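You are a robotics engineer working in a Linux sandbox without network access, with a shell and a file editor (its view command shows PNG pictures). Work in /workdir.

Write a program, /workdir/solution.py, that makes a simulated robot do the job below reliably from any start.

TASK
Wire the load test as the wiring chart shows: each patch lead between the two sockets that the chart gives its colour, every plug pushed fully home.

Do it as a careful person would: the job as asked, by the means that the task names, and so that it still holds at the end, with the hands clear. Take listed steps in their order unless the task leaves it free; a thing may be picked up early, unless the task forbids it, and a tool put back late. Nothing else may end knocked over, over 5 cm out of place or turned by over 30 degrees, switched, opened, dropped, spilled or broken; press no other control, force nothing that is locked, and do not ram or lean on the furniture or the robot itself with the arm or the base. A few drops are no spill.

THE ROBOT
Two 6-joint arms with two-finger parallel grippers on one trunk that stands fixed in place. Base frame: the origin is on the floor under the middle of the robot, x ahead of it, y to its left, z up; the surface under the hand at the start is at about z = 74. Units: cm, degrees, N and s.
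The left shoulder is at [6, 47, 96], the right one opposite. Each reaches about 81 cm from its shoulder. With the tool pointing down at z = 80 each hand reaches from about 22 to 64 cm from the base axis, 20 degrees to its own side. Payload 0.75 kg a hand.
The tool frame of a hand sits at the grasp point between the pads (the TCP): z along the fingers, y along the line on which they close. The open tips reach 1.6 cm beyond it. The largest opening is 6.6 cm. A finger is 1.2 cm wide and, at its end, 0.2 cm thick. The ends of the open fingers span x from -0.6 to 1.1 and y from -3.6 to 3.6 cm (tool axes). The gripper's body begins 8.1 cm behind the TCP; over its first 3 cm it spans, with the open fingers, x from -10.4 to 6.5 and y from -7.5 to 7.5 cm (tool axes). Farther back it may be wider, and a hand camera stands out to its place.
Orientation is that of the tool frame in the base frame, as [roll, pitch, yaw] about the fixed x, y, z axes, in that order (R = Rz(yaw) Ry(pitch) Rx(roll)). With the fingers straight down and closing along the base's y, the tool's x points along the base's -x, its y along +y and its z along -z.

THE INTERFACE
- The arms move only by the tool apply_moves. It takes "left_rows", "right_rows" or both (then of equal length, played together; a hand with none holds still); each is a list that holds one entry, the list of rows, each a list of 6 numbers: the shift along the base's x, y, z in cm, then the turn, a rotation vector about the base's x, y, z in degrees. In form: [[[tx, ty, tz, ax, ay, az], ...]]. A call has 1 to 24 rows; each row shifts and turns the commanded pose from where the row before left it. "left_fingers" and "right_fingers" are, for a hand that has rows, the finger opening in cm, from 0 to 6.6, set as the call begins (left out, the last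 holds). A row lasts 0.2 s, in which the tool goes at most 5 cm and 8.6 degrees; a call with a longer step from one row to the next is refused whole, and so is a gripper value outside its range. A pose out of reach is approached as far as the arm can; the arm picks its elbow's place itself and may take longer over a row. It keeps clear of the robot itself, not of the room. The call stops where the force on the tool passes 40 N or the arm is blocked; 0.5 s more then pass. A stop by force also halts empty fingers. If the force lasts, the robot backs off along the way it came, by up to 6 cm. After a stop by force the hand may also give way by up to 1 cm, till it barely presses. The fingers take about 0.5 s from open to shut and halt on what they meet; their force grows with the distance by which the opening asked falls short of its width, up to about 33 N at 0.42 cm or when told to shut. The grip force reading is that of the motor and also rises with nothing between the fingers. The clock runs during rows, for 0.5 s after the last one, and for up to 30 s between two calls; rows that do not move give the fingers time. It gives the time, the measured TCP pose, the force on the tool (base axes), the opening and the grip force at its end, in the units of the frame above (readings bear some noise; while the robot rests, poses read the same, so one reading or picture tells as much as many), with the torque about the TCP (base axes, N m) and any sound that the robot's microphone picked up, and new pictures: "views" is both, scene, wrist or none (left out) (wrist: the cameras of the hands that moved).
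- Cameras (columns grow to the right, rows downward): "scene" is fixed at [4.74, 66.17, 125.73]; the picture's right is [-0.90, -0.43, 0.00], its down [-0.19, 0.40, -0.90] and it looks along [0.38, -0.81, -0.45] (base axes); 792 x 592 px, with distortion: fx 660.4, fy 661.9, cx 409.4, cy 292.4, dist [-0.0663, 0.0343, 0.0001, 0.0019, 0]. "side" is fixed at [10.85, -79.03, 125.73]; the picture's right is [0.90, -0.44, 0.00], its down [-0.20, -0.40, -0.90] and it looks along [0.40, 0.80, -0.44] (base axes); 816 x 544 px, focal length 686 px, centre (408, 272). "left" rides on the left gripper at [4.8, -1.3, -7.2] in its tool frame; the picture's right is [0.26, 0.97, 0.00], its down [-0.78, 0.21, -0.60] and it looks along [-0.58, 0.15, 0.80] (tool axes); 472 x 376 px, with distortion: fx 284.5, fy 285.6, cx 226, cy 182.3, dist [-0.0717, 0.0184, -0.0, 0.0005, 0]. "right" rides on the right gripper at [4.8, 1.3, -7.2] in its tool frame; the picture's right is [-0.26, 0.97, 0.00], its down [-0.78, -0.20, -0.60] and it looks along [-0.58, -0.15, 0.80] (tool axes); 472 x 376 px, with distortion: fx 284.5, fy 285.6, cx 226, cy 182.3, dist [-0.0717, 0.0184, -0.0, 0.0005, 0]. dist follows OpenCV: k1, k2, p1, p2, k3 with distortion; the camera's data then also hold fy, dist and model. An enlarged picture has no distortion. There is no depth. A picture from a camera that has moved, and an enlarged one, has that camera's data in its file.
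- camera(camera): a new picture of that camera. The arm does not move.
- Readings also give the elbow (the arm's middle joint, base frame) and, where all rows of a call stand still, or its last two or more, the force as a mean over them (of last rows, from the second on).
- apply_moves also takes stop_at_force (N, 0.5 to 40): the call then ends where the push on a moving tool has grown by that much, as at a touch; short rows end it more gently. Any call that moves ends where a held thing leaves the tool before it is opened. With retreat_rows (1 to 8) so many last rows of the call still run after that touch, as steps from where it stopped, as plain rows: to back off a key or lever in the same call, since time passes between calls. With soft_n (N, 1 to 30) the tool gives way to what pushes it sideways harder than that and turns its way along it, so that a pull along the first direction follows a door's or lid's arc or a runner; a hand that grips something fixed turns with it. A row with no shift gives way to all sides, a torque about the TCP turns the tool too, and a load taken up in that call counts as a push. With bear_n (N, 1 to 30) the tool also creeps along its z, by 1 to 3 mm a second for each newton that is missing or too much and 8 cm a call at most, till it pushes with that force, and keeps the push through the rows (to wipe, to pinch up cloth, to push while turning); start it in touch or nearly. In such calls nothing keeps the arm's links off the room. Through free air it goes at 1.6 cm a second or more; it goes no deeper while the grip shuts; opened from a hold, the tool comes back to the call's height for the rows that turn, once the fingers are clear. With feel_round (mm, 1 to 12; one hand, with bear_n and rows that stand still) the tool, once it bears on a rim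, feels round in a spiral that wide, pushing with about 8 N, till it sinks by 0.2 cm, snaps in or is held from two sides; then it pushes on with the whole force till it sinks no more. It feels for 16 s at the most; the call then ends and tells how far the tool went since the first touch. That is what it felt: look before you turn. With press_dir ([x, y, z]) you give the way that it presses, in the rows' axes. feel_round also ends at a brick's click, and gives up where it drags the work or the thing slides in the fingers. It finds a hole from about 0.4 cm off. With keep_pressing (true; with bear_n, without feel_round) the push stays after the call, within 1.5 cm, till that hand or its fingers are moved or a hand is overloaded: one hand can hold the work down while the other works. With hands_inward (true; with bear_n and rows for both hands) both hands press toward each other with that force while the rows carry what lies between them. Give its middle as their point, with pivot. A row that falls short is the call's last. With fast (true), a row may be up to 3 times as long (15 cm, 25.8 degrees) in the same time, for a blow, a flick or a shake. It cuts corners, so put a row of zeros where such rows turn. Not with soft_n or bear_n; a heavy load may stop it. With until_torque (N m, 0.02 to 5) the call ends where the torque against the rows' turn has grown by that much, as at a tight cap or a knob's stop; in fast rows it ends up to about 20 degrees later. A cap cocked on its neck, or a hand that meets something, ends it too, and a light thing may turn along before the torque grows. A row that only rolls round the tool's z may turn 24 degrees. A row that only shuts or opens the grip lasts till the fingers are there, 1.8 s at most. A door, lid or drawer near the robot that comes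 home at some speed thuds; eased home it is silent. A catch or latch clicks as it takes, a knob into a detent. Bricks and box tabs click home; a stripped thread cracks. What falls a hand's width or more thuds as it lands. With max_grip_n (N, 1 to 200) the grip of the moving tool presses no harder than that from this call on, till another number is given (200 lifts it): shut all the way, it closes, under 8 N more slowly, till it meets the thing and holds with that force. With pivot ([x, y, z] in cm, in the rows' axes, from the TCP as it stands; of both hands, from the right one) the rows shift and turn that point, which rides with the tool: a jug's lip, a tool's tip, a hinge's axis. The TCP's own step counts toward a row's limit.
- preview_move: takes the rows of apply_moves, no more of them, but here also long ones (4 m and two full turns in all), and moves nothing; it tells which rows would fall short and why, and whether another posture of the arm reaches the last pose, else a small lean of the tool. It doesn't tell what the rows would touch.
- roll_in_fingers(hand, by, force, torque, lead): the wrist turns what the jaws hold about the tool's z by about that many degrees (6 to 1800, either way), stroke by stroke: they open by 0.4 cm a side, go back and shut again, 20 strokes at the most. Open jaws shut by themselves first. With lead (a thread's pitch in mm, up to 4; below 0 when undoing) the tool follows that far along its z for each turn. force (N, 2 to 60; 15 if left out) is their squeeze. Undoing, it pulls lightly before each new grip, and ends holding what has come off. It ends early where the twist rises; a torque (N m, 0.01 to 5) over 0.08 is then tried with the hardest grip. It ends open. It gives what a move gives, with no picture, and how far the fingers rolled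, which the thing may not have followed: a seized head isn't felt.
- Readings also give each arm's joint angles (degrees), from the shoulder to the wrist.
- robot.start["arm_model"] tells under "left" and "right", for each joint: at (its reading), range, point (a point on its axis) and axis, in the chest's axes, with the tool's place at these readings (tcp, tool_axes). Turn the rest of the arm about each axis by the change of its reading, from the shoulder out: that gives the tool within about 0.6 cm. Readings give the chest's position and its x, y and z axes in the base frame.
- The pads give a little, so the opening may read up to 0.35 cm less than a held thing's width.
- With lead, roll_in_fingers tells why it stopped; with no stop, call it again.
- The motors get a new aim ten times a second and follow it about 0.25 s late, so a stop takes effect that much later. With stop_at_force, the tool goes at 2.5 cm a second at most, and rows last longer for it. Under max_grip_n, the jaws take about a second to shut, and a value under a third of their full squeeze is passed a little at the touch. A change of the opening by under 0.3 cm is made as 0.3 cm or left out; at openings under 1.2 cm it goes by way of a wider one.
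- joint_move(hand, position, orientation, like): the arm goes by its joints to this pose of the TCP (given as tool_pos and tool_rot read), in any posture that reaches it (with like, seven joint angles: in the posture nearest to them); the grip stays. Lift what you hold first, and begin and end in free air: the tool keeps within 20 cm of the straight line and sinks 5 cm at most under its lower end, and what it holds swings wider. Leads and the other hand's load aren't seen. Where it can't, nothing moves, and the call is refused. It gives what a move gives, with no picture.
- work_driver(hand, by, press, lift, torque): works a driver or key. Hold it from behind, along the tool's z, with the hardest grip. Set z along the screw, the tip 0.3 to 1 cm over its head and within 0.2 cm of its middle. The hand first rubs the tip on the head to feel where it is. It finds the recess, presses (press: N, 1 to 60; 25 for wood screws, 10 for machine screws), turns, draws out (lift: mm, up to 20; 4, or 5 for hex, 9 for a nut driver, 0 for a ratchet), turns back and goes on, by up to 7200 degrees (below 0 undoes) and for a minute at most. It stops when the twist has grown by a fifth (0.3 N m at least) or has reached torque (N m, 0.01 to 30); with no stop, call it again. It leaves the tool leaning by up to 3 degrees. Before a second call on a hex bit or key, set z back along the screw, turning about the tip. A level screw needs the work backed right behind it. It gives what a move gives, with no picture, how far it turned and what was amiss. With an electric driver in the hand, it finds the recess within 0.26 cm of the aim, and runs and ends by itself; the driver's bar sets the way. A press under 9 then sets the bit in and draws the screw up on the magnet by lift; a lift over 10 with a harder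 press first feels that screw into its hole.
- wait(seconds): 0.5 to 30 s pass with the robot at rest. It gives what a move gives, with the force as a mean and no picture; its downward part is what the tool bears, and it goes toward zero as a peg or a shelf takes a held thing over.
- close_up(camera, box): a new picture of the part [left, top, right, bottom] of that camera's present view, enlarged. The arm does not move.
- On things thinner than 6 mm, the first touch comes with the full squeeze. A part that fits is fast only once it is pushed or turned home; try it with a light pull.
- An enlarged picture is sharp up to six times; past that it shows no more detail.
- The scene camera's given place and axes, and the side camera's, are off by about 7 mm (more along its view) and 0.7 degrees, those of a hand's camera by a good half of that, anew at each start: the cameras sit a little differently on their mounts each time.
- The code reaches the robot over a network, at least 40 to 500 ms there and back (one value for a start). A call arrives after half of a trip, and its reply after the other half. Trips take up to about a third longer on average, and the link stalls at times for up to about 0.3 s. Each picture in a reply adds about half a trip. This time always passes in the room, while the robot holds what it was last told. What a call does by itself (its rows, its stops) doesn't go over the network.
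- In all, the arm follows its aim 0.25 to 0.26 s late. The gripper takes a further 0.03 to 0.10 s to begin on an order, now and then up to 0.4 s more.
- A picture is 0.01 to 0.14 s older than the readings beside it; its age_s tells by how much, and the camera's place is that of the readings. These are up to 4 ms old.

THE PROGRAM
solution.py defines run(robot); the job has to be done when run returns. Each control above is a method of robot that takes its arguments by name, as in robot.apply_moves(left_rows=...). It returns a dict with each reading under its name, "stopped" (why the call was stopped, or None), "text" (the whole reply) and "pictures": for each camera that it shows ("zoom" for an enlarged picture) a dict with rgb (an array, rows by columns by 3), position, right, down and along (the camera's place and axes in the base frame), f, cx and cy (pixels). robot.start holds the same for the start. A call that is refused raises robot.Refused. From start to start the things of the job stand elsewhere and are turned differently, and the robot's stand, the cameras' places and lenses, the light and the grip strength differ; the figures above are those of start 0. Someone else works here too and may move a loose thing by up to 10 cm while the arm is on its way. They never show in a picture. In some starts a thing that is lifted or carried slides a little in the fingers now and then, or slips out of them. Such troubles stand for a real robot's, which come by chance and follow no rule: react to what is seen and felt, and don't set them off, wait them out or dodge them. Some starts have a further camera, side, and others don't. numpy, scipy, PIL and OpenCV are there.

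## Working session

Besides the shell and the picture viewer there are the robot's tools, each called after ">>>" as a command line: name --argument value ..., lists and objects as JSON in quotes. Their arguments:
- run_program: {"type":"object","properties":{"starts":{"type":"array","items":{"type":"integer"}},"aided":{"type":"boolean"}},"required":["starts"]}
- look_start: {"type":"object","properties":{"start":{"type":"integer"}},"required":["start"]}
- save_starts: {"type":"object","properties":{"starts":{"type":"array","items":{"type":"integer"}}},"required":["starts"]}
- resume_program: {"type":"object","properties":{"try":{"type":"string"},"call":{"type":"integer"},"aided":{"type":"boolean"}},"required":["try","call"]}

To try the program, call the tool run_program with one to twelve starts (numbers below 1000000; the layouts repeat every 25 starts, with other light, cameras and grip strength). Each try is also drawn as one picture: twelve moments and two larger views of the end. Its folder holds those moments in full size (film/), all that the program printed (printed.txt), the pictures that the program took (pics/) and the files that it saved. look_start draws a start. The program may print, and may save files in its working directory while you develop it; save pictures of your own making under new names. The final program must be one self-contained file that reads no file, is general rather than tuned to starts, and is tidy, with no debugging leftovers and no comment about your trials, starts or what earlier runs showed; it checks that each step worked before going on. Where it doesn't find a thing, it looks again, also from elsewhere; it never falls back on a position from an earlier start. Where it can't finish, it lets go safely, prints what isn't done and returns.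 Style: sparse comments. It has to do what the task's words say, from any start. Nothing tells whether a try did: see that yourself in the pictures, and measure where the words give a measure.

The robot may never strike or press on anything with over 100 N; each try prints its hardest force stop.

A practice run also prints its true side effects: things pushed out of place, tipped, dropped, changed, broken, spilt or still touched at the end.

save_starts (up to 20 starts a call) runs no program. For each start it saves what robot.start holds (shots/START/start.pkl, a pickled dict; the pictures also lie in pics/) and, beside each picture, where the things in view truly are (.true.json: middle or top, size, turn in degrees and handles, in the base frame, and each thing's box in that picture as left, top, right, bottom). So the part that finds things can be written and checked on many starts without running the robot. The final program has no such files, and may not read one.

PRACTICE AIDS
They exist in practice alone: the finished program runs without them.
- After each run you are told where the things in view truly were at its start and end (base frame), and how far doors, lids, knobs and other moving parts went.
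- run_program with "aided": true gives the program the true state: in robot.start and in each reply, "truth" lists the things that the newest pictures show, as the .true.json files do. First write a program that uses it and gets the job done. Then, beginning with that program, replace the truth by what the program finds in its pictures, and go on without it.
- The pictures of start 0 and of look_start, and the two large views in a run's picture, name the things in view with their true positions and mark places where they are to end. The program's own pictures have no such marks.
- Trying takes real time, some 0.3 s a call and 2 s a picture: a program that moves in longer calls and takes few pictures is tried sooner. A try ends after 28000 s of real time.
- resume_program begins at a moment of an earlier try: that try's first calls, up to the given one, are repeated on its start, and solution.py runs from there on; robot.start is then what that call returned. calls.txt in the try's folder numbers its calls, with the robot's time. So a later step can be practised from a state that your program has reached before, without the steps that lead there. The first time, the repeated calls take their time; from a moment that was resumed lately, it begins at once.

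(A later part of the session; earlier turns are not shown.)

View /workdir/v/a.png

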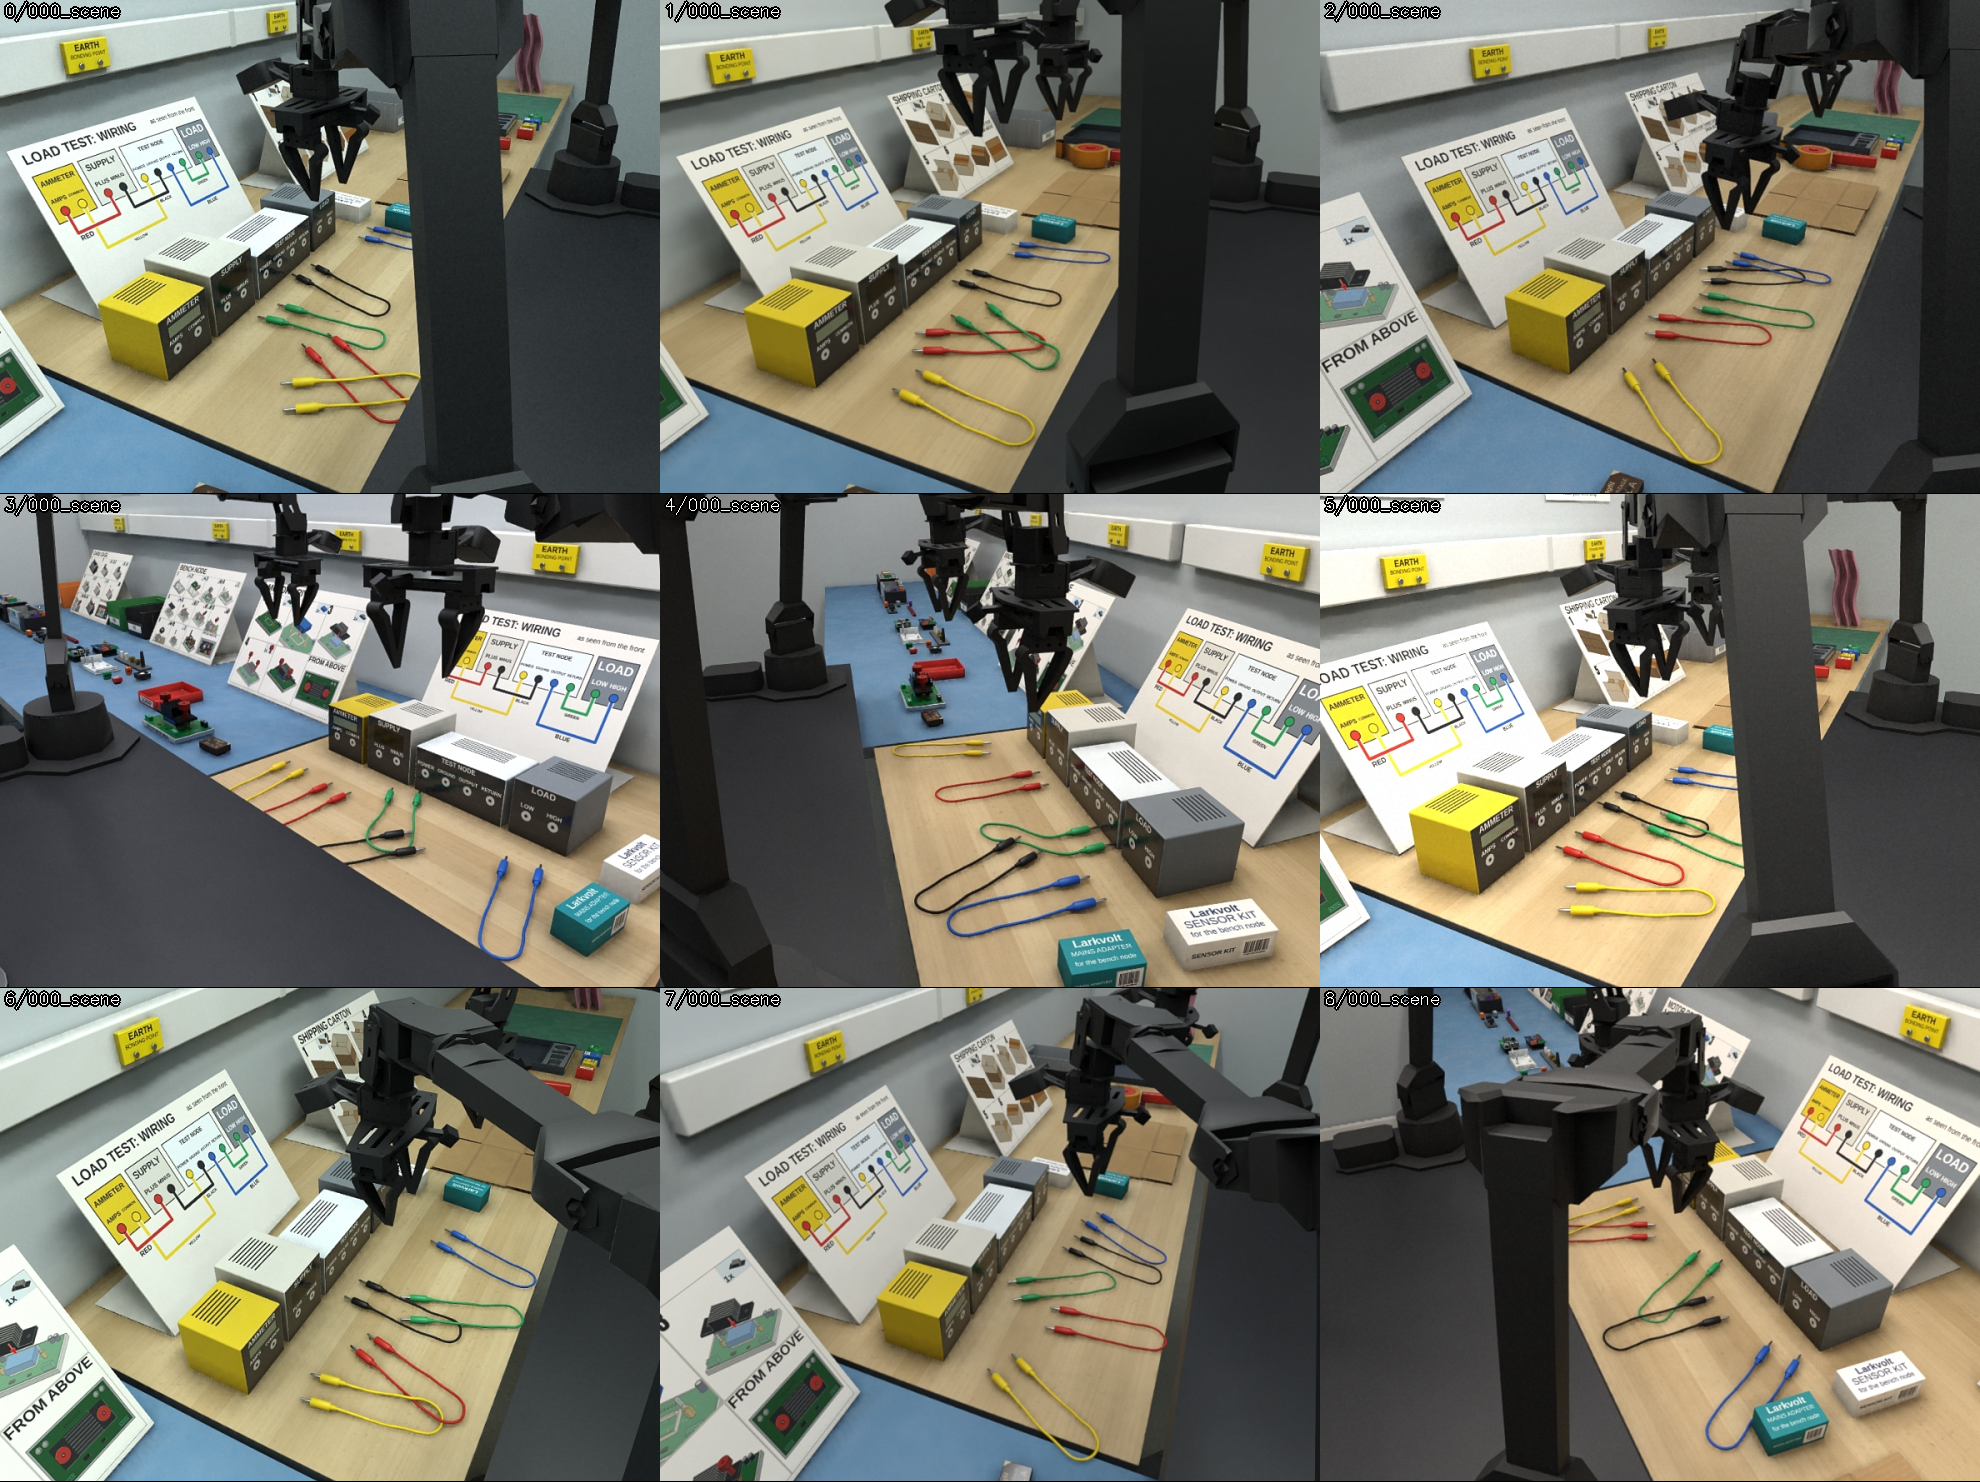

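View /workdir/v/b.png

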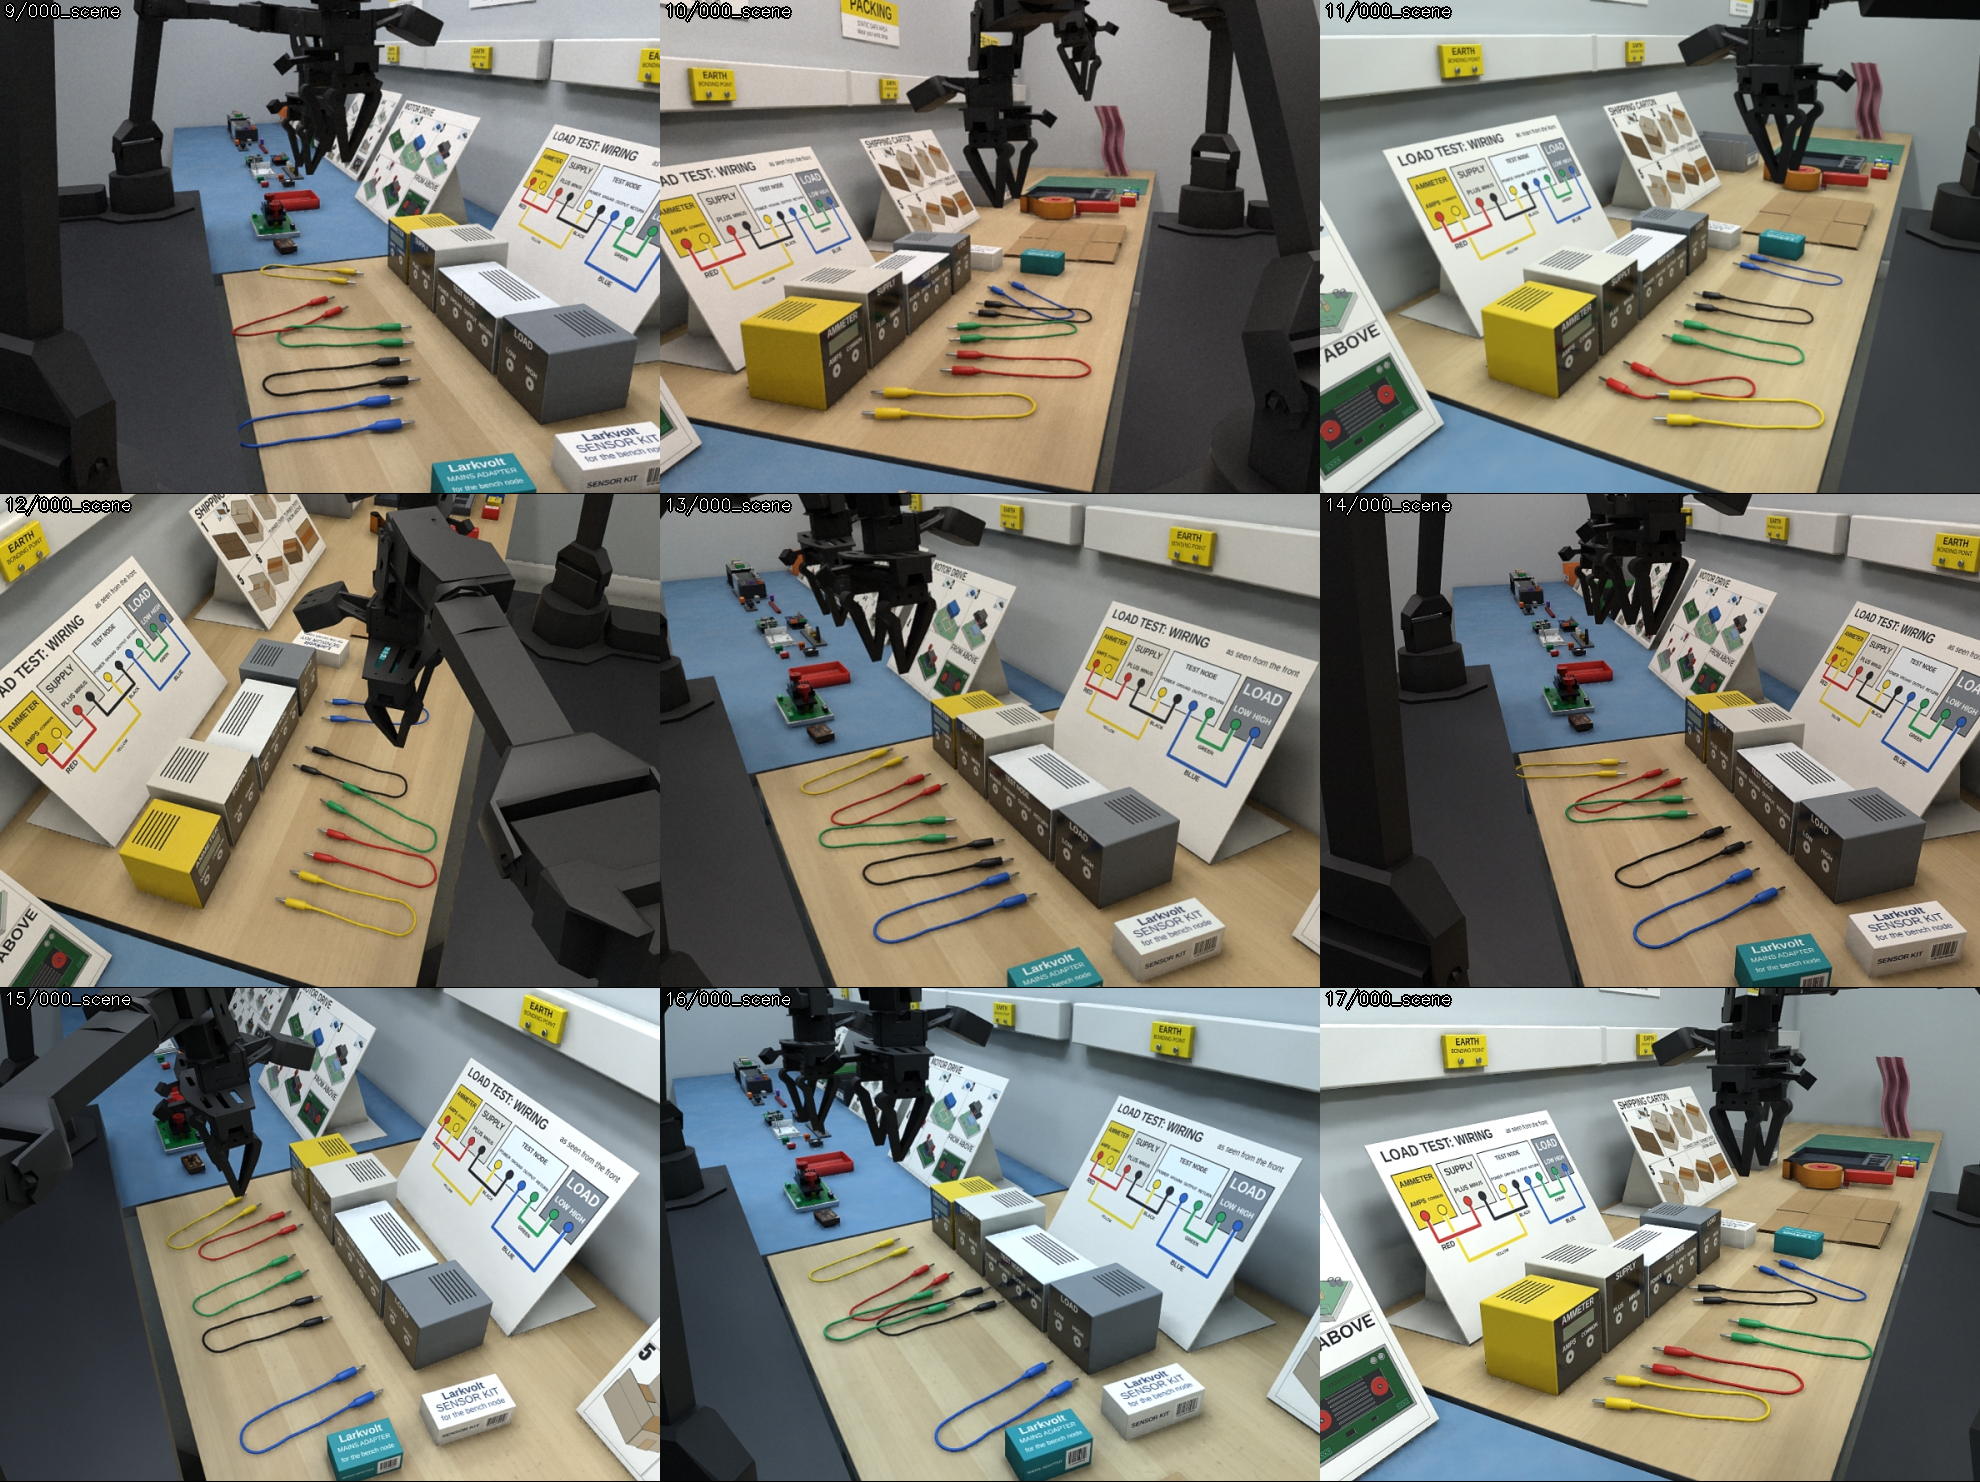

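View /workdir/v/c.png

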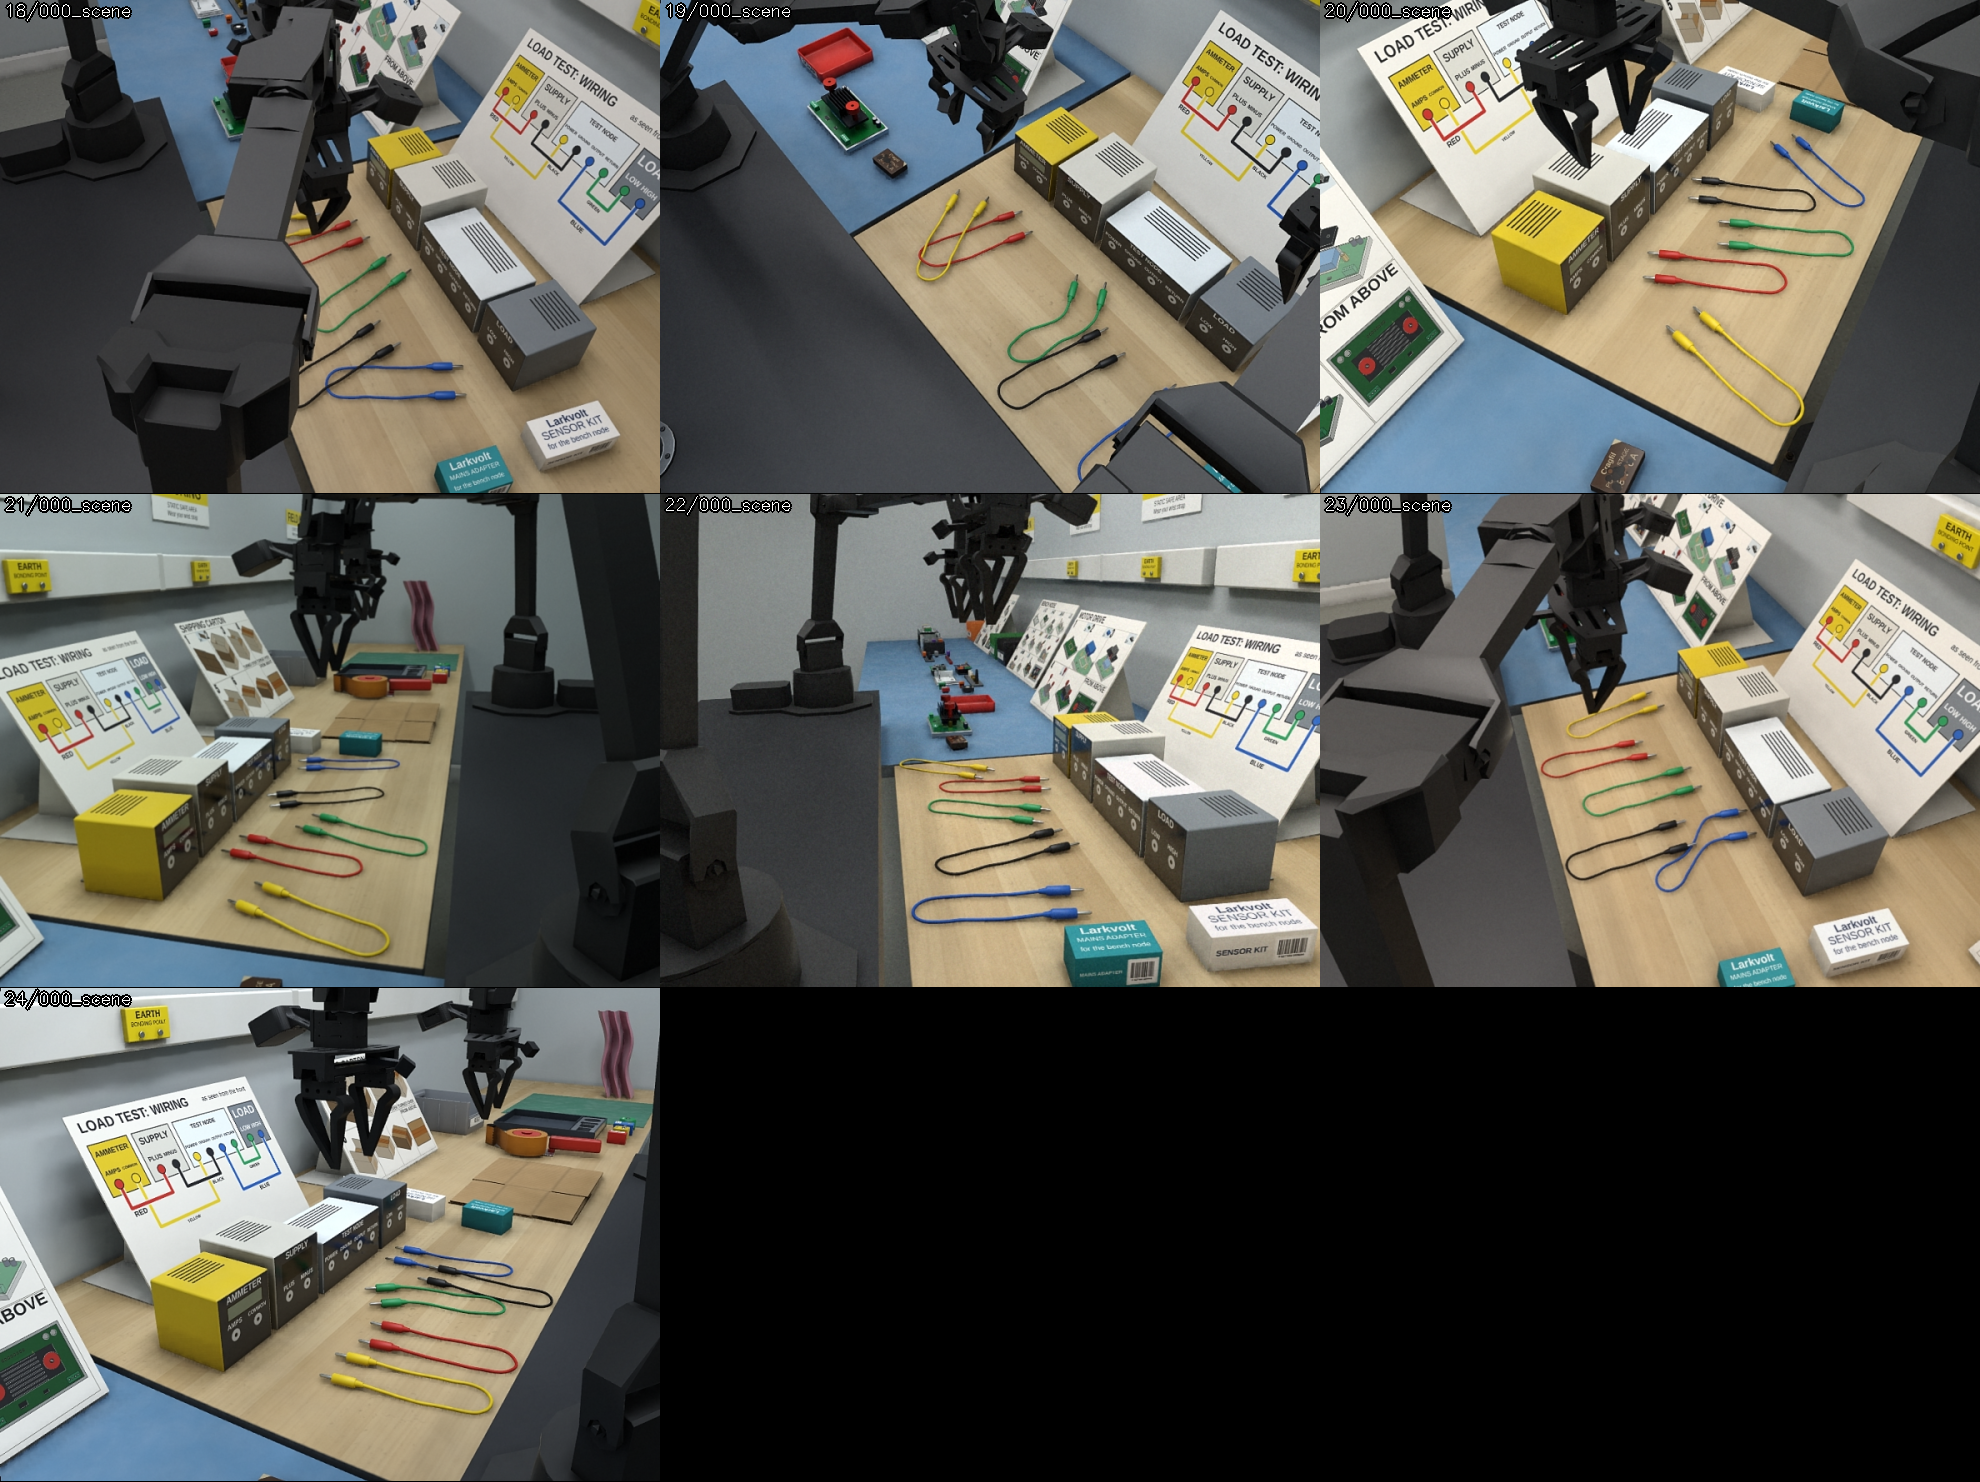

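```bash
cd /workdir; python3 - <<'E'
import pickle,numpy as np
for s in range(25):
    d=pickle.load(open(f'shots/{s}/start.pkl','rb'))
    P=d['pictures']
    print(s,[ (c,p['rgb'].shape[:2],round(p['f'])) for c,p in P.items()], P['scene']['position'], d['chest position'], d['arm_model']['left']['point'][1], d['left_tool_pos'], d['left_width'])
E
cat > solution.py <<'E'
import numpy as np, pickle, os, time
from scipy.spatial.transform import Rotation as Rot
LOG=[]
def rot(r,h): return Rot.from_euler('xyz',r[h+'_tool_rot'],degrees=True)
def run(robot):
    print(os.getcwd(), os.listdir('.'), os.path.exists('/workdir/dev'), [a for a in dir(robot) if not a.startswith('_')])
    last=robot.start
    cmd={h:[np.array(last[h+'_tool_pos']),rot(last,h)] for h in ('left','right')}
    DOWN=Rot.from_euler('xyz',[180,0,180],degrees=True)
    def log(tag,r):
        LOG.append((tag,r)); return r
    def go(h,p,R=DOWN,fingers=None,views=None,**kw):
        p=np.array(p,float); d=p-cmd[h][0]; w=(R*cmd[h][1].inv()).as_rotvec(degrees=True)
        n=int(max(1,np.ceil(np.linalg.norm(d)/3),np.ceil(np.linalg.norm(w)/6)))
        rows=[list(np.r_[d,w]/n)]*n+[[0]*6]*2
        a={h+'_rows':[rows]}
        if fingers is not None: a[h+'_fingers']=fingers
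        if views: a['views']=views
        t=time.time()
        r=robot.apply_moves(**a,**kw)
        cmd[h]=[p,R]
        print(h,p,'->',r[h+'_tool_pos'],r[h+'_tool_rot'],r[h+'_ft_force'],r[h+'_width'],r['stopped'],r['time'],round(time.time()-t,2))
        return log('go',r)
    r=go('left',[40,12,95],views='both'); print(r['text'])
    go('left',[44,12,86],views='wrist')
    go('left',[46,12,82],fingers=1.2,views='wrist')
    r=log('cu',robot.close_up(camera='left',box=[118,50,354,238])); print(r['text'], {k:v for k,v in r['pictures']['zoom'].items() if k!='rgb'}, r['pictures']['zoom']['rgb'].shape)
    go('left',[48,12,80],views='both')
    r=log('cu',robot.close_up(camera='left',box=[118,50,354,238]))
    r=log('cu',robot.close_up(camera='left',box=[0,0,472,376])); print(r['text'], {k:v for k,v in r['pictures']['zoom'].items() if k!='rgb'}, r['pictures']['zoom']['rgb'].shape)
    go('left',[46,2,82],views='wrist')
    go('left',[46,-8,82],views='wrist')
    go('left',[46,-16,82],views='wrist')
    T=Rot.from_euler('y',-30,degrees=True)*DOWN
    go('left',[40,0,88],R=T,fingers=6.6,views='both')
    r=log('cu',robot.close_up(camera='left',box=[0,0,472,376]))
    T=Rot.from_euler('y',30,degrees=True)*DOWN
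    go('left',[40,0,95],R=T,fingers=6.6,views='both')
    r=log('cu',robot.close_up(camera='side',box=[440,290,640,430]))
    r=log('cu',robot.close_up(camera='side',box=[380,320,460,380]))
    pickle.dump(LOG,open('log.pkl','wb'))
E
```

```text
0 [('scene', (592, 792), 660), ('right', (376, 472), 284), ('left', (376, 472), 284), ('side', (544, 816), 686)] [  4.74  66.17 125.73] [0.01, 0.01, 96.0] [6.0, 47.0, 0.0] [33.93, 9.94, 101.75] 6.6
1 [('scene', (592, 792), 670), ('right', (376, 472), 284), ('left', (376, 472), 284), ('side', (544, 816), 747)] [  5.12  71.85 121.78] [0.02, -0.01, 96.02] [6.0, 47.0, 0.0] [31.23, 16.76, 109.87] 6.6
2 [('scene', (592, 792), 651), ('right', (376, 472), 284), ('left', (376, 472), 284), ('side', (544, 816), 747)] [ 11.69  71.29 124.01] [-0.01, -0.0, 95.99] [6.0, 47.0, 0.0] [33.49, 11.04, 98.45] 6.59
3 [('scene', (592, 792), 695), ('right', (376, 472), 284), ('left', (376, 472), 284), ('side', (544, 816), 747)] [-19.48 -46.28 120.88] [0.01, 0.0, 95.99] [6.0, 47.0, 0.0] [42.06, 34.26, 103.1] 6.6
4 [('scene', (592, 792), 662), ('right', (376, 472), 284), ('left', (376, 472), 284), ('side', (544, 816), 747)] [ 17.22 -76.09 122.88] [0.01, -0.0, 96.01] [6.0, 47.0, 0.0] [33.14, 12.38, 105.38] 6.6
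5 [('scene', (592, 792), 685), ('right', (376, 472), 284), ('left', (376, 472), 284), ('side', (544, 816), 705)] [  3.8   68.93 121.15] [-0.01, -0.01, 96.0] [6.0, 47.0, 0.0] [34.38, 8.23, 101.66] 6.6
6 [('scene', (592, 792), 680), ('right', (376, 472), 284), ('left', (376, 472), 284), ('side', (544, 816), 706)] [ 17.32  70.65 142.28] [0.02, 0.02, 95.99] [6.0, 47.0, 0.0] [36.2, 20.85, 105.28] 6.59
7 [('scene', (592, 792), 595), ('right', (376, 472), 284), ('left', (376, 472), 284), ('side', (544, 816), 687)] [ 22.64  68.72 136.34] [0.0, -0.01, 96.01] [6.0, 47.0, 0.0] [34.25, 8.8, 103.67] 6.6
8 [('scene', (592, 792), 667), ('right', (376, 472), 284), ('left', (376, 472), 284), ('side', (544, 816), 678)] [  6.37 -68.39 138.07] [-0.0, -0.01, 96.01] [6.0, 47.0, 0.0] [33.49, 11.36, 101.79] 6.61
9 [('scene', (592, 792), 693), ('right', (376, 472), 284), ('left', (376, 472), 284), ('side', (544, 816), 691)] [ 15.88 -76.32 115.64] [0.02, -0.02, 96.01] [6.0, 47.0, 0.0] [33.65, 10.75, 98.33] 6.6
10 [('scene', (592, 792), 685), ('right', (376, 472), 284), ('left', (376, 472), 284), ('side', (544, 816), 747)] [ 15.3   75.73 109.27] [-0.0, -0.0, 96.01] [6.0, 47.0, 0.0] [33.99, 9.46, 98.39] 6.6
11 [('scene', (592, 792), 689), ('right', (376, 472), 284), ('left', (376, 472), 284), ('side', (544, 816), 747)] [ 15.48  63.21 116.39] [0.0, -0.01, 96.01] [6.0, 47.0, 0.0] [28.71, 3.22, 103.78] 6.59
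12 [('scene', (592, 792), 690), ('right', (376, 472), 284), ('left', (376, 472), 284), ('side', (544, 816), 726)] [ 20.99  56.25 149.45] [-0.0, 0.01, 96.0] [6.0, 47.0, 0.0] [26.93, 10.62, 107.31] 6.59
13 [('scene', (592, 792), 746), ('right', (376, 472), 284), ('left', (376, 472), 284), ('side', (544, 816), 747)] [ 13.14 -75.85 124.61] [0.0, 0.02, 96.01] [6.0, 47.0, 0.0] [32.94, 12.85, 105.2] 6.59
14 [('scene', (592, 792), 726), ('right', (376, 472), 284), ('left', (376, 472), 284), ('side', (544, 816), 747)] [ 11.99 -77.25 121.1 ] [-0.01, 0.0, 96.01] [6.0, 47.0, 0.0] [32.84, 13.04, 103.21] 6.6
15 [('scene', (592, 792), 671), ('right', (376, 472), 284), ('left', (376, 472), 284), ('side', (544, 816), 689)] [ 22.29 -70.14 140.61] [-0.01, 0.01, 96.0] [6.0, 47.0, 0.0] [33.9, 9.82, 98.41] 6.59
16 [('scene', (592, 792), 705), ('right', (376, 472), 284), ('left', (376, 472), 284), ('side', (544, 816), 672)] [ 10.64 -76.76 124.17] [-0.02, -0.0, 95.98] [6.0, 47.0, 0.0] [28.2, 6.64, 104.68] 6.6
17 [('scene', (592, 792), 728), ('right', (376, 472), 284), ('left', (376, 472), 284), ('side', (544, 816), 734)] [ 13.56  73.05 114.82] [0.01, 0.01, 96.0] [6.0, 47.0, 0.0] [33.88, 9.92, 101.34] 6.6
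18 [('scene', (592, 792), 712), ('right', (376, 472), 284), ('left', (376, 472), 284), ('side', (544, 816), 680)] [ 13.14 -54.   150.34] [-0.01, 0.0, 96.0] [6.0, 47.0, 0.0] [31.37, 16.44, 105.94] 6.59
19 [('scene', (592, 792), 746), ('right', (376, 472), 284), ('left', (376, 472), 284), ('side', (544, 816), 738)] [  0.27 -46.18 161.56] [-0.01, 0.01, 96.0] [6.0, 47.0, 0.0] [35.12, 3.62, 102.19] 6.59
20 [('scene', (592, 792), 746), ('right', (376, 472), 284), ('left', (376, 472), 284), ('side', (544, 816), 693)] [ 16.38  73.43 139.2 ] [-0.0, -0.01, 96.0] [6.0, 47.0, 0.0] [43.8, 34.02, 105.69] 6.59
21 [('scene', (592, 792), 691), ('right', (376, 472), 284), ('left', (376, 472), 284), ('side', (544, 816), 700)] [ 17.08  77.61 111.6 ] [0.0, 0.01, 96.01] [6.0, 47.0, 0.0] [33.38, 11.75, 101.63] 6.61
22 [('scene', (592, 792), 679), ('right', (376, 472), 284), ('left', (376, 472), 284), ('side', (544, 816), 656)] [ 20.77 -79.88 111.86] [0.01, 0.01, 96.0] [6.0, 47.0, 0.0] [32.45, 14.13, 105.13] 6.61
23 [('scene', (592, 792), 676), ('right', (376, 472), 284), ('left', (376, 472), 284), ('side', (544, 816), 728)] [ 17.65 -62.8  145.23] [-0.0, 0.0, 95.99] [6.0, 47.0, 0.0] [33.63, 10.82, 104.14] 6.6
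24 [('scene', (592, 792), 746), ('right', (376, 472), 284), ('left', (376, 472), 284), ('side', (544, 816), 747)] [  6.99  81.57 118.83] [0.01, -0.0, 96.0] [6.0, 47.0, 0.0] [37.86, 26.66, 102.16] 6.59
```

>>> run_program --starts '[0]' --aided true

```text
start 0: the program ran to its end; ended at 18 s after 15 calls; force stops 0; side effects: none; picture: runs/004_start0/film.png
truly, at the start (base frame, cm): yellow patch lead middle [24.7, 12.9, 74.5]; yellow patch plug middle [32.5, 20.7, 74.6], turned -57.0 degrees; yellow patch plug middle [35.3, 16.7, 74.6], turned -60.0 degrees; red patch lead middle [26.1, 13.2, 74.2]; red patch plug middle [36.9, 10.1, 74.6], turned -119.0 degrees; red patch plug middle [34.5, 6.0, 74.6], turned -116.0 degrees; green patch lead middle [35.1, 3.1, 74.3]; green patch plug middle [46.5, 5.6, 74.6], turned -84.0 degrees; green patch plug middle [45.4, 1.4, 74.6], turned -88.0 degrees; black patch lead middle [37.3, -6.7, 74.3]; black patch plug middle [48.5, -7.6, 74.6], turned -105.0 degrees; black patch plug middle [47.1, -12.2, 74.6], turned -108.0 degrees; blue patch lead middle [32.9, -30.1, 74.3]; blue patch plug middle [43.7, -27.4, 74.6], turned -89.0 degrees; blue patch plug middle [43.9, -32.2, 74.6], turned -89.0 degrees; mains adapter box middle [39.1, -37.5, 76.0], turned -6.0 degrees
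truly, at the end (base frame, cm): yellow patch lead middle [24.7, 12.9, 74.5]; yellow patch plug middle [32.5, 20.7, 74.6], turned -57.0 degrees; yellow patch plug middle [35.3, 16.7, 74.6], turned -60.0 degrees; red patch lead middle [26.1, 13.2, 74.2]; red patch plug middle [36.9, 10.1, 74.6], turned -119.0 degrees; red patch plug middle [34.5, 6.0, 74.6], turned -116.0 degrees; green patch lead middle [35.1, 3.1, 74.3]; green patch plug middle [46.5, 5.6, 74.6], turned -84.0 degrees; green patch plug middle [45.4, 1.4, 74.6], turned -88.0 degrees; black patch lead middle [37.3, -6.7, 74.3]; black patch plug middle [48.5, -7.6, 74.6], turned -105.0 degrees; black patch plug middle [47.1, -12.2, 74.6], turned -108.0 degrees; blue patch lead middle [32.9, -30.1, 74.3]; blue patch plug middle [43.7, -27.4, 74.6], turned -89.0 degrees; blue patch plug middle [43.9, -32.2, 74.6], turned -89.0 degrees; burnt power module middle [34.1, 39.0, 74.9], turned -84.0 degrees
/workdir/runs/004_start0 ['.link', 'solution.py', 'printed.txt', 'pics'] True ['Refused', 'start']
left [40. 12. 95.] -> [39.99, 12.04, 95.1] [-179.4, 0.3, -180.0] [0.3, -1.8, 3.1] 6.6 None 1.9 4.77
time: 1.9
left_tool_pos: [39.99, 12.04, 95.1]
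left_tool_rot: [-179.4, 0.3, -180.0]
left_ft_force: [0.3, -1.8, 3.1]
left_mean force: [0.79, -0.92, 2.1]
left_wrist_torque: [0.02, 0.13, 0.07]
left_width: 6.6
left_grasp_force: 0.1
left_joint angles: [45.7, 27.1, 0.0, 72.4, 0.2, 79.9, 45.7]
left_elbow: [19.19, 33.42, 120.01]
right_tool_pos: [35.01, -22.67, 107.2]
right_tool_rot: [-179.4, -1.1, -179.8]
right_ft_force: [-1.7, -1.3, -1.3]
right_mean force: [-1.66, -1.04, -1.46]
right_wrist_torque: [-0.01, -0.09, 0.0]
right_width: 6.6
right_grasp_force: 0.0
right_joint angles: [39.8, 4.6, 0.0, 82.1, 0.3, 94.6, 39.7]
right_elbow: [12.41, -41.6, 125.41]
left joints allow a turn about the tool's z of: [220.0, -130.0]
chest position: [0.01, 0.01, 96.0]
chest axes: [[1.0, 0.0, 0.0], [0.0, 1.0, 0.0], [0.0, 0.0, 1.0]]
left [44. 12. 86.] -> [43.58, 12.25, 86.06] [-179.7, 0.1, 179.8] [-4.0, 2.3, 1.3] 6.6 None 3.9 3.22
left [46. 12. 82.] -> [45.35, 12.3, 81.98] [-179.9, -0.1, 179.8] [-5.9, 5.4, 0.5] 1.2 None 5.3 2.43
1.95 times; it has an f, cx and cy of its own {'position': array([40.52, 11.05, 89.28]), 'right': array([-2.508e-01,  9.681e-01, -8.000e-04]), 'down': array([0.7778, 0.202 , 0.5951]), 'along': array([ 0.5762,  0.1487, -0.8037]), 'f': 553.9, 'cx': 215.7, 'cy': 265.1, 'age_s': 0.052} (376, 472, 3)
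left [48. 12. 80.] -> [47.27, 12.24, 79.94] [-179.8, 0.0, 179.8] [-6.9, 5.0, 1.8] 1.2 None 6.8 4.1
0.94 times; it has an f, cx and cy of its own {'position': array([42.43, 11.  , 87.23]), 'right': array([-0.2513,  0.9679, -0.0035]), 'down': array([0.7771, 0.2039, 0.5955]), 'along': array([ 0.5771,  0.1469, -0.8034]), 'f': 266.8, 'cx': 225.9, 'cy': 182.2, 'age_s': 0.042} (376, 472, 3)
left [46.  2. 82.] -> [45.6, 2.25, 81.85] [-179.9, -0.1, 179.5] [-9.4, 10.4, 0.7] 1.2 None 9.1 2.91
left [46. -8. 82.] -> [45.76, 1.75, 81.77] [-179.8, 0.0, -180.0] [-6.2, 7.2, 1.0] 1.2 None 10.0 1.94
left [ 46. -16.  82.] -> [45.68, 1.64, 81.72] [-179.8, 0.0, -180.0] [-4.7, 5.6, 1.0] 1.2 None 11.0 2.21
left [40.  0. 88.] -> [39.71, 17.48, 87.4] [179.8, 29.6, 179.6] [5.1, -4.7, -1.8] 6.59 None 13.7 5.8
left [40.  0. 95.] -> [39.68, 17.28, 95.21] [-179.5, -29.9, 180.0] [-7.7, 4.6, -1.7] 6.59 None 17.0 5.7
```

```bash
cd /workdir; ls runs/004_start0 runs/004_start0/pics; cat runs/004_start0/calls.txt; python3 - <<'E'
import pickle
L=pickle.load(open('runs/004_start0/log.pkl','rb'))
for t,r in L[7:10]: print(r['text']);print({k:v for k,v in r.items() if k not in('text','pictures','truth')}.keys())
E
python3 dev/mont.py v/a.png 3 660x526 $(ls runs/004_start0/pics/*left.png | head -9)
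```

```text
runs/004_start0:
calls.txt
film
film.png
log.pkl
pics
printed.txt
solution.py

runs/004_start0/pics:
000_left.json
000_left.png
000_right.json
000_right.png
000_scene.json
000_scene.png
000_side.json
000_side.png
001_left.json
001_left.png
001_scene.json
001_scene.png
002_left.json
002_left.png
003_left.json
003_left.png
004_zoom.json
004_zoom.png
005_left.json
005_left.png
005_scene.json
005_scene.png
006_zoom.json
006_zoom.png
007_zoom.json
007_zoom.png
008_left.json
008_left.png
009_left.json
009_left.png
010_left.json
010_left.png
011_left.json
011_left.png
011_scene.json
011_scene.png
012_zoom.json
012_zoom.png
013_left.json
013_left.png
013_scene.json
013_scene.png
014_zoom.json
014_zoom.png
015_zoom.json
015_zoom.png
1 1.9 s apply_moves
2 3.9 s apply_moves
3 5.3 s apply_moves
4 5.5 s close_up
5 6.8 s apply_moves
6 7.0 s close_up
7 7.2 s close_up
8 9.1 s apply_moves
9 10.0 s apply_moves
10 11.0 s apply_moves
11 13.7 s apply_moves
12 13.9 s close_up
13 17.0 s apply_moves
14 17.3 s close_up
15 17.4 s close_up
time: 9.1
left_tool_pos: [45.6, 2.25, 81.85]
left_tool_rot: [-179.9, -0.1, 179.5]
left_ft_force: [-9.4, 10.4, 0.7]
left_mean force: [-7.73, 8.73, 0.94]
left_wrist_torque: [-0.08, -0.01, -0.07]
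left_width: 1.2
left_grasp_force: 0.1
left_joint angles: [48.4, 65.4, 0.0, 27.1, 0.2, 87.5, 47.9]
left_elbow: [25.69, 24.7, 103.09]
right_tool_pos: [35.03, -22.67, 107.21]
right_tool_rot: [-179.4, -1.1, -179.9]
right_ft_force: [-2.1, -0.6, -1.4]
right_mean force: [-1.4, -0.72, -0.9]
right_wrist_torque: [0.0, -0.09, -0.03]
right_width: 6.6
right_grasp_force: 0.1
right_joint angles: [39.8, 4.7, 0.0, 82.0, 0.3, 94.6, 39.6]
right_elbow: [12.41, -41.6, 125.41]
left joints allow a turn about the tool's z of: [220.0, -120.0]
chest position: [0.01, 0.01, 96.0]
chest axes: [[1.0, 0.0, 0.0], [0.0, 1.0, 0.0], [0.0, 0.0, 1.0]]
dict_keys(['stopped', 'time', 'left_tool_pos', 'left_tool_rot', 'left_ft_force', 'left_mean force', 'left_wrist_torque', 'left_width', 'left_grasp_force', 'left_joint angles', 'left_elbow', 'right_tool_pos', 'right_tool_rot', 'right_ft_force', 'right_mean force', 'right_wrist_torque', 'right_width', 'right_grasp_force', 'right_joint angles', 'right_elbow', "left joints allow a turn about the tool's z of", 'chest position', 'chest axes'])
time: 10.0
left_tool_pos: [45.76, 1.75, 81.77]
left_tool_rot: [-179.8, 0.0, -180.0]
left_ft_force: [-6.2, 7.2, 1.0]
left_wrist_torque: [-0.07, -0.02, -0.06]
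left_width: 1.2
left_grasp_force: 0.1
left_joint angles: [48.6, 69.5, 0.0, 18.9, 0.2, 91.5, 48.6]
left_elbow: [25.9, 24.29, 100.89]
left hand out of reach, approached as far as the arm can: row 1 (row 1: joint 2 at its end (1 is at the shoulder); short by 1.7 cm and 0.0 degrees)
right_tool_pos: [35.04, -22.67, 107.21]
right_tool_rot: [-179.4, -1.1, -179.9]
right_ft_force: [-1.5, -1.0, -1.4]
right_wrist_torque: [0.01, -0.05, -0.03]
right_width: 6.6
right_grasp_force: 0.1
right_joint angles: [39.8, 4.7, 0.0, 82.0, 0.3, 94.6, 39.6]
right_elbow: [12.41, -41.6, 125.41]
left joints allow a turn about the tool's z of: [220.0, -120.0]
chest position: [0.01, 0.01, 96.0]
chest axes: [[1.0, 0.0, 0.0], [0.0, 1.0, 0.0], [0.0, 0.0, 1.0]]
dict_keys(['stopped', 'time', 'left_tool_pos', 'left_tool_rot', 'left_ft_force', 'left_wrist_torque', 'left_width', 'left_grasp_force', 'left_joint angles', 'left_elbow', 'left hand out of reach, approached as far as the arm can', 'right_tool_pos', 'right_tool_rot', 'right_ft_force', 'right_wrist_torque', 'right_width', 'right_grasp_force', 'right_joint angles', 'right_elbow', "left joints allow a turn about the tool's z of", 'chest position', 'chest axes'])
time: 11.0
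left_tool_pos: [45.68, 1.64, 81.72]
left_tool_rot: [-179.8, 0.0, -180.0]
left_ft_force: [-4.7, 5.6, 1.0]
left_wrist_torque: [-0.12, -0.04, -0.1]
left_width: 1.2
left_grasp_force: 0.0
left_joint angles: [48.8, 70.2, 0.0, 17.6, 0.2, 92.1, 48.8]
left_elbow: [25.9, 24.21, 100.6]
left hand out of reach, approached as far as the arm can: row 1 (row 1: joint 2 at its end (1 is at the shoulder); short by 2.6 cm and 0.0 degrees)
right_tool_pos: [35.04, -22.67, 107.21]
right_tool_rot: [-179.4, -1.1, -179.9]
right_ft_force: [-1.9, -0.1, -0.3]
right_wrist_torque: [0.01, -0.09, -0.02]
right_width: 6.6
right_grasp_force: 0.1
right_joint angles: [39.8, 4.7, 0.0, 82.0, 0.3, 94.6, 39.6]
right_elbow: [12.41, -41.6, 125.41]
left joints allow a turn about the tool's z of: [220.0, -120.0]
chest position: [0.01, 0.01, 96.0]
chest axes: [[1.0, 0.0, 0.0], [0.0, 1.0, 0.0], [0.0, 0.0, 1.0]]
dict_keys(['stopped', 'time', 'left_tool_pos', 'left_tool_rot', 'left_ft_force', 'left_wrist_torque', 'left_width', 'left_grasp_force', 'left_joint angles', 'left_elbow', 'left hand out of reach, approached as far as the arm can', 'right_tool_pos', 'right_tool_rot', 'right_ft_force', 'right_wrist_torque', 'right_width', 'right_grasp_force', 'right_joint angles', 'right_elbow', "left joints allow a turn about the tool's z of", 'chest position', 'chest axes'])
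```

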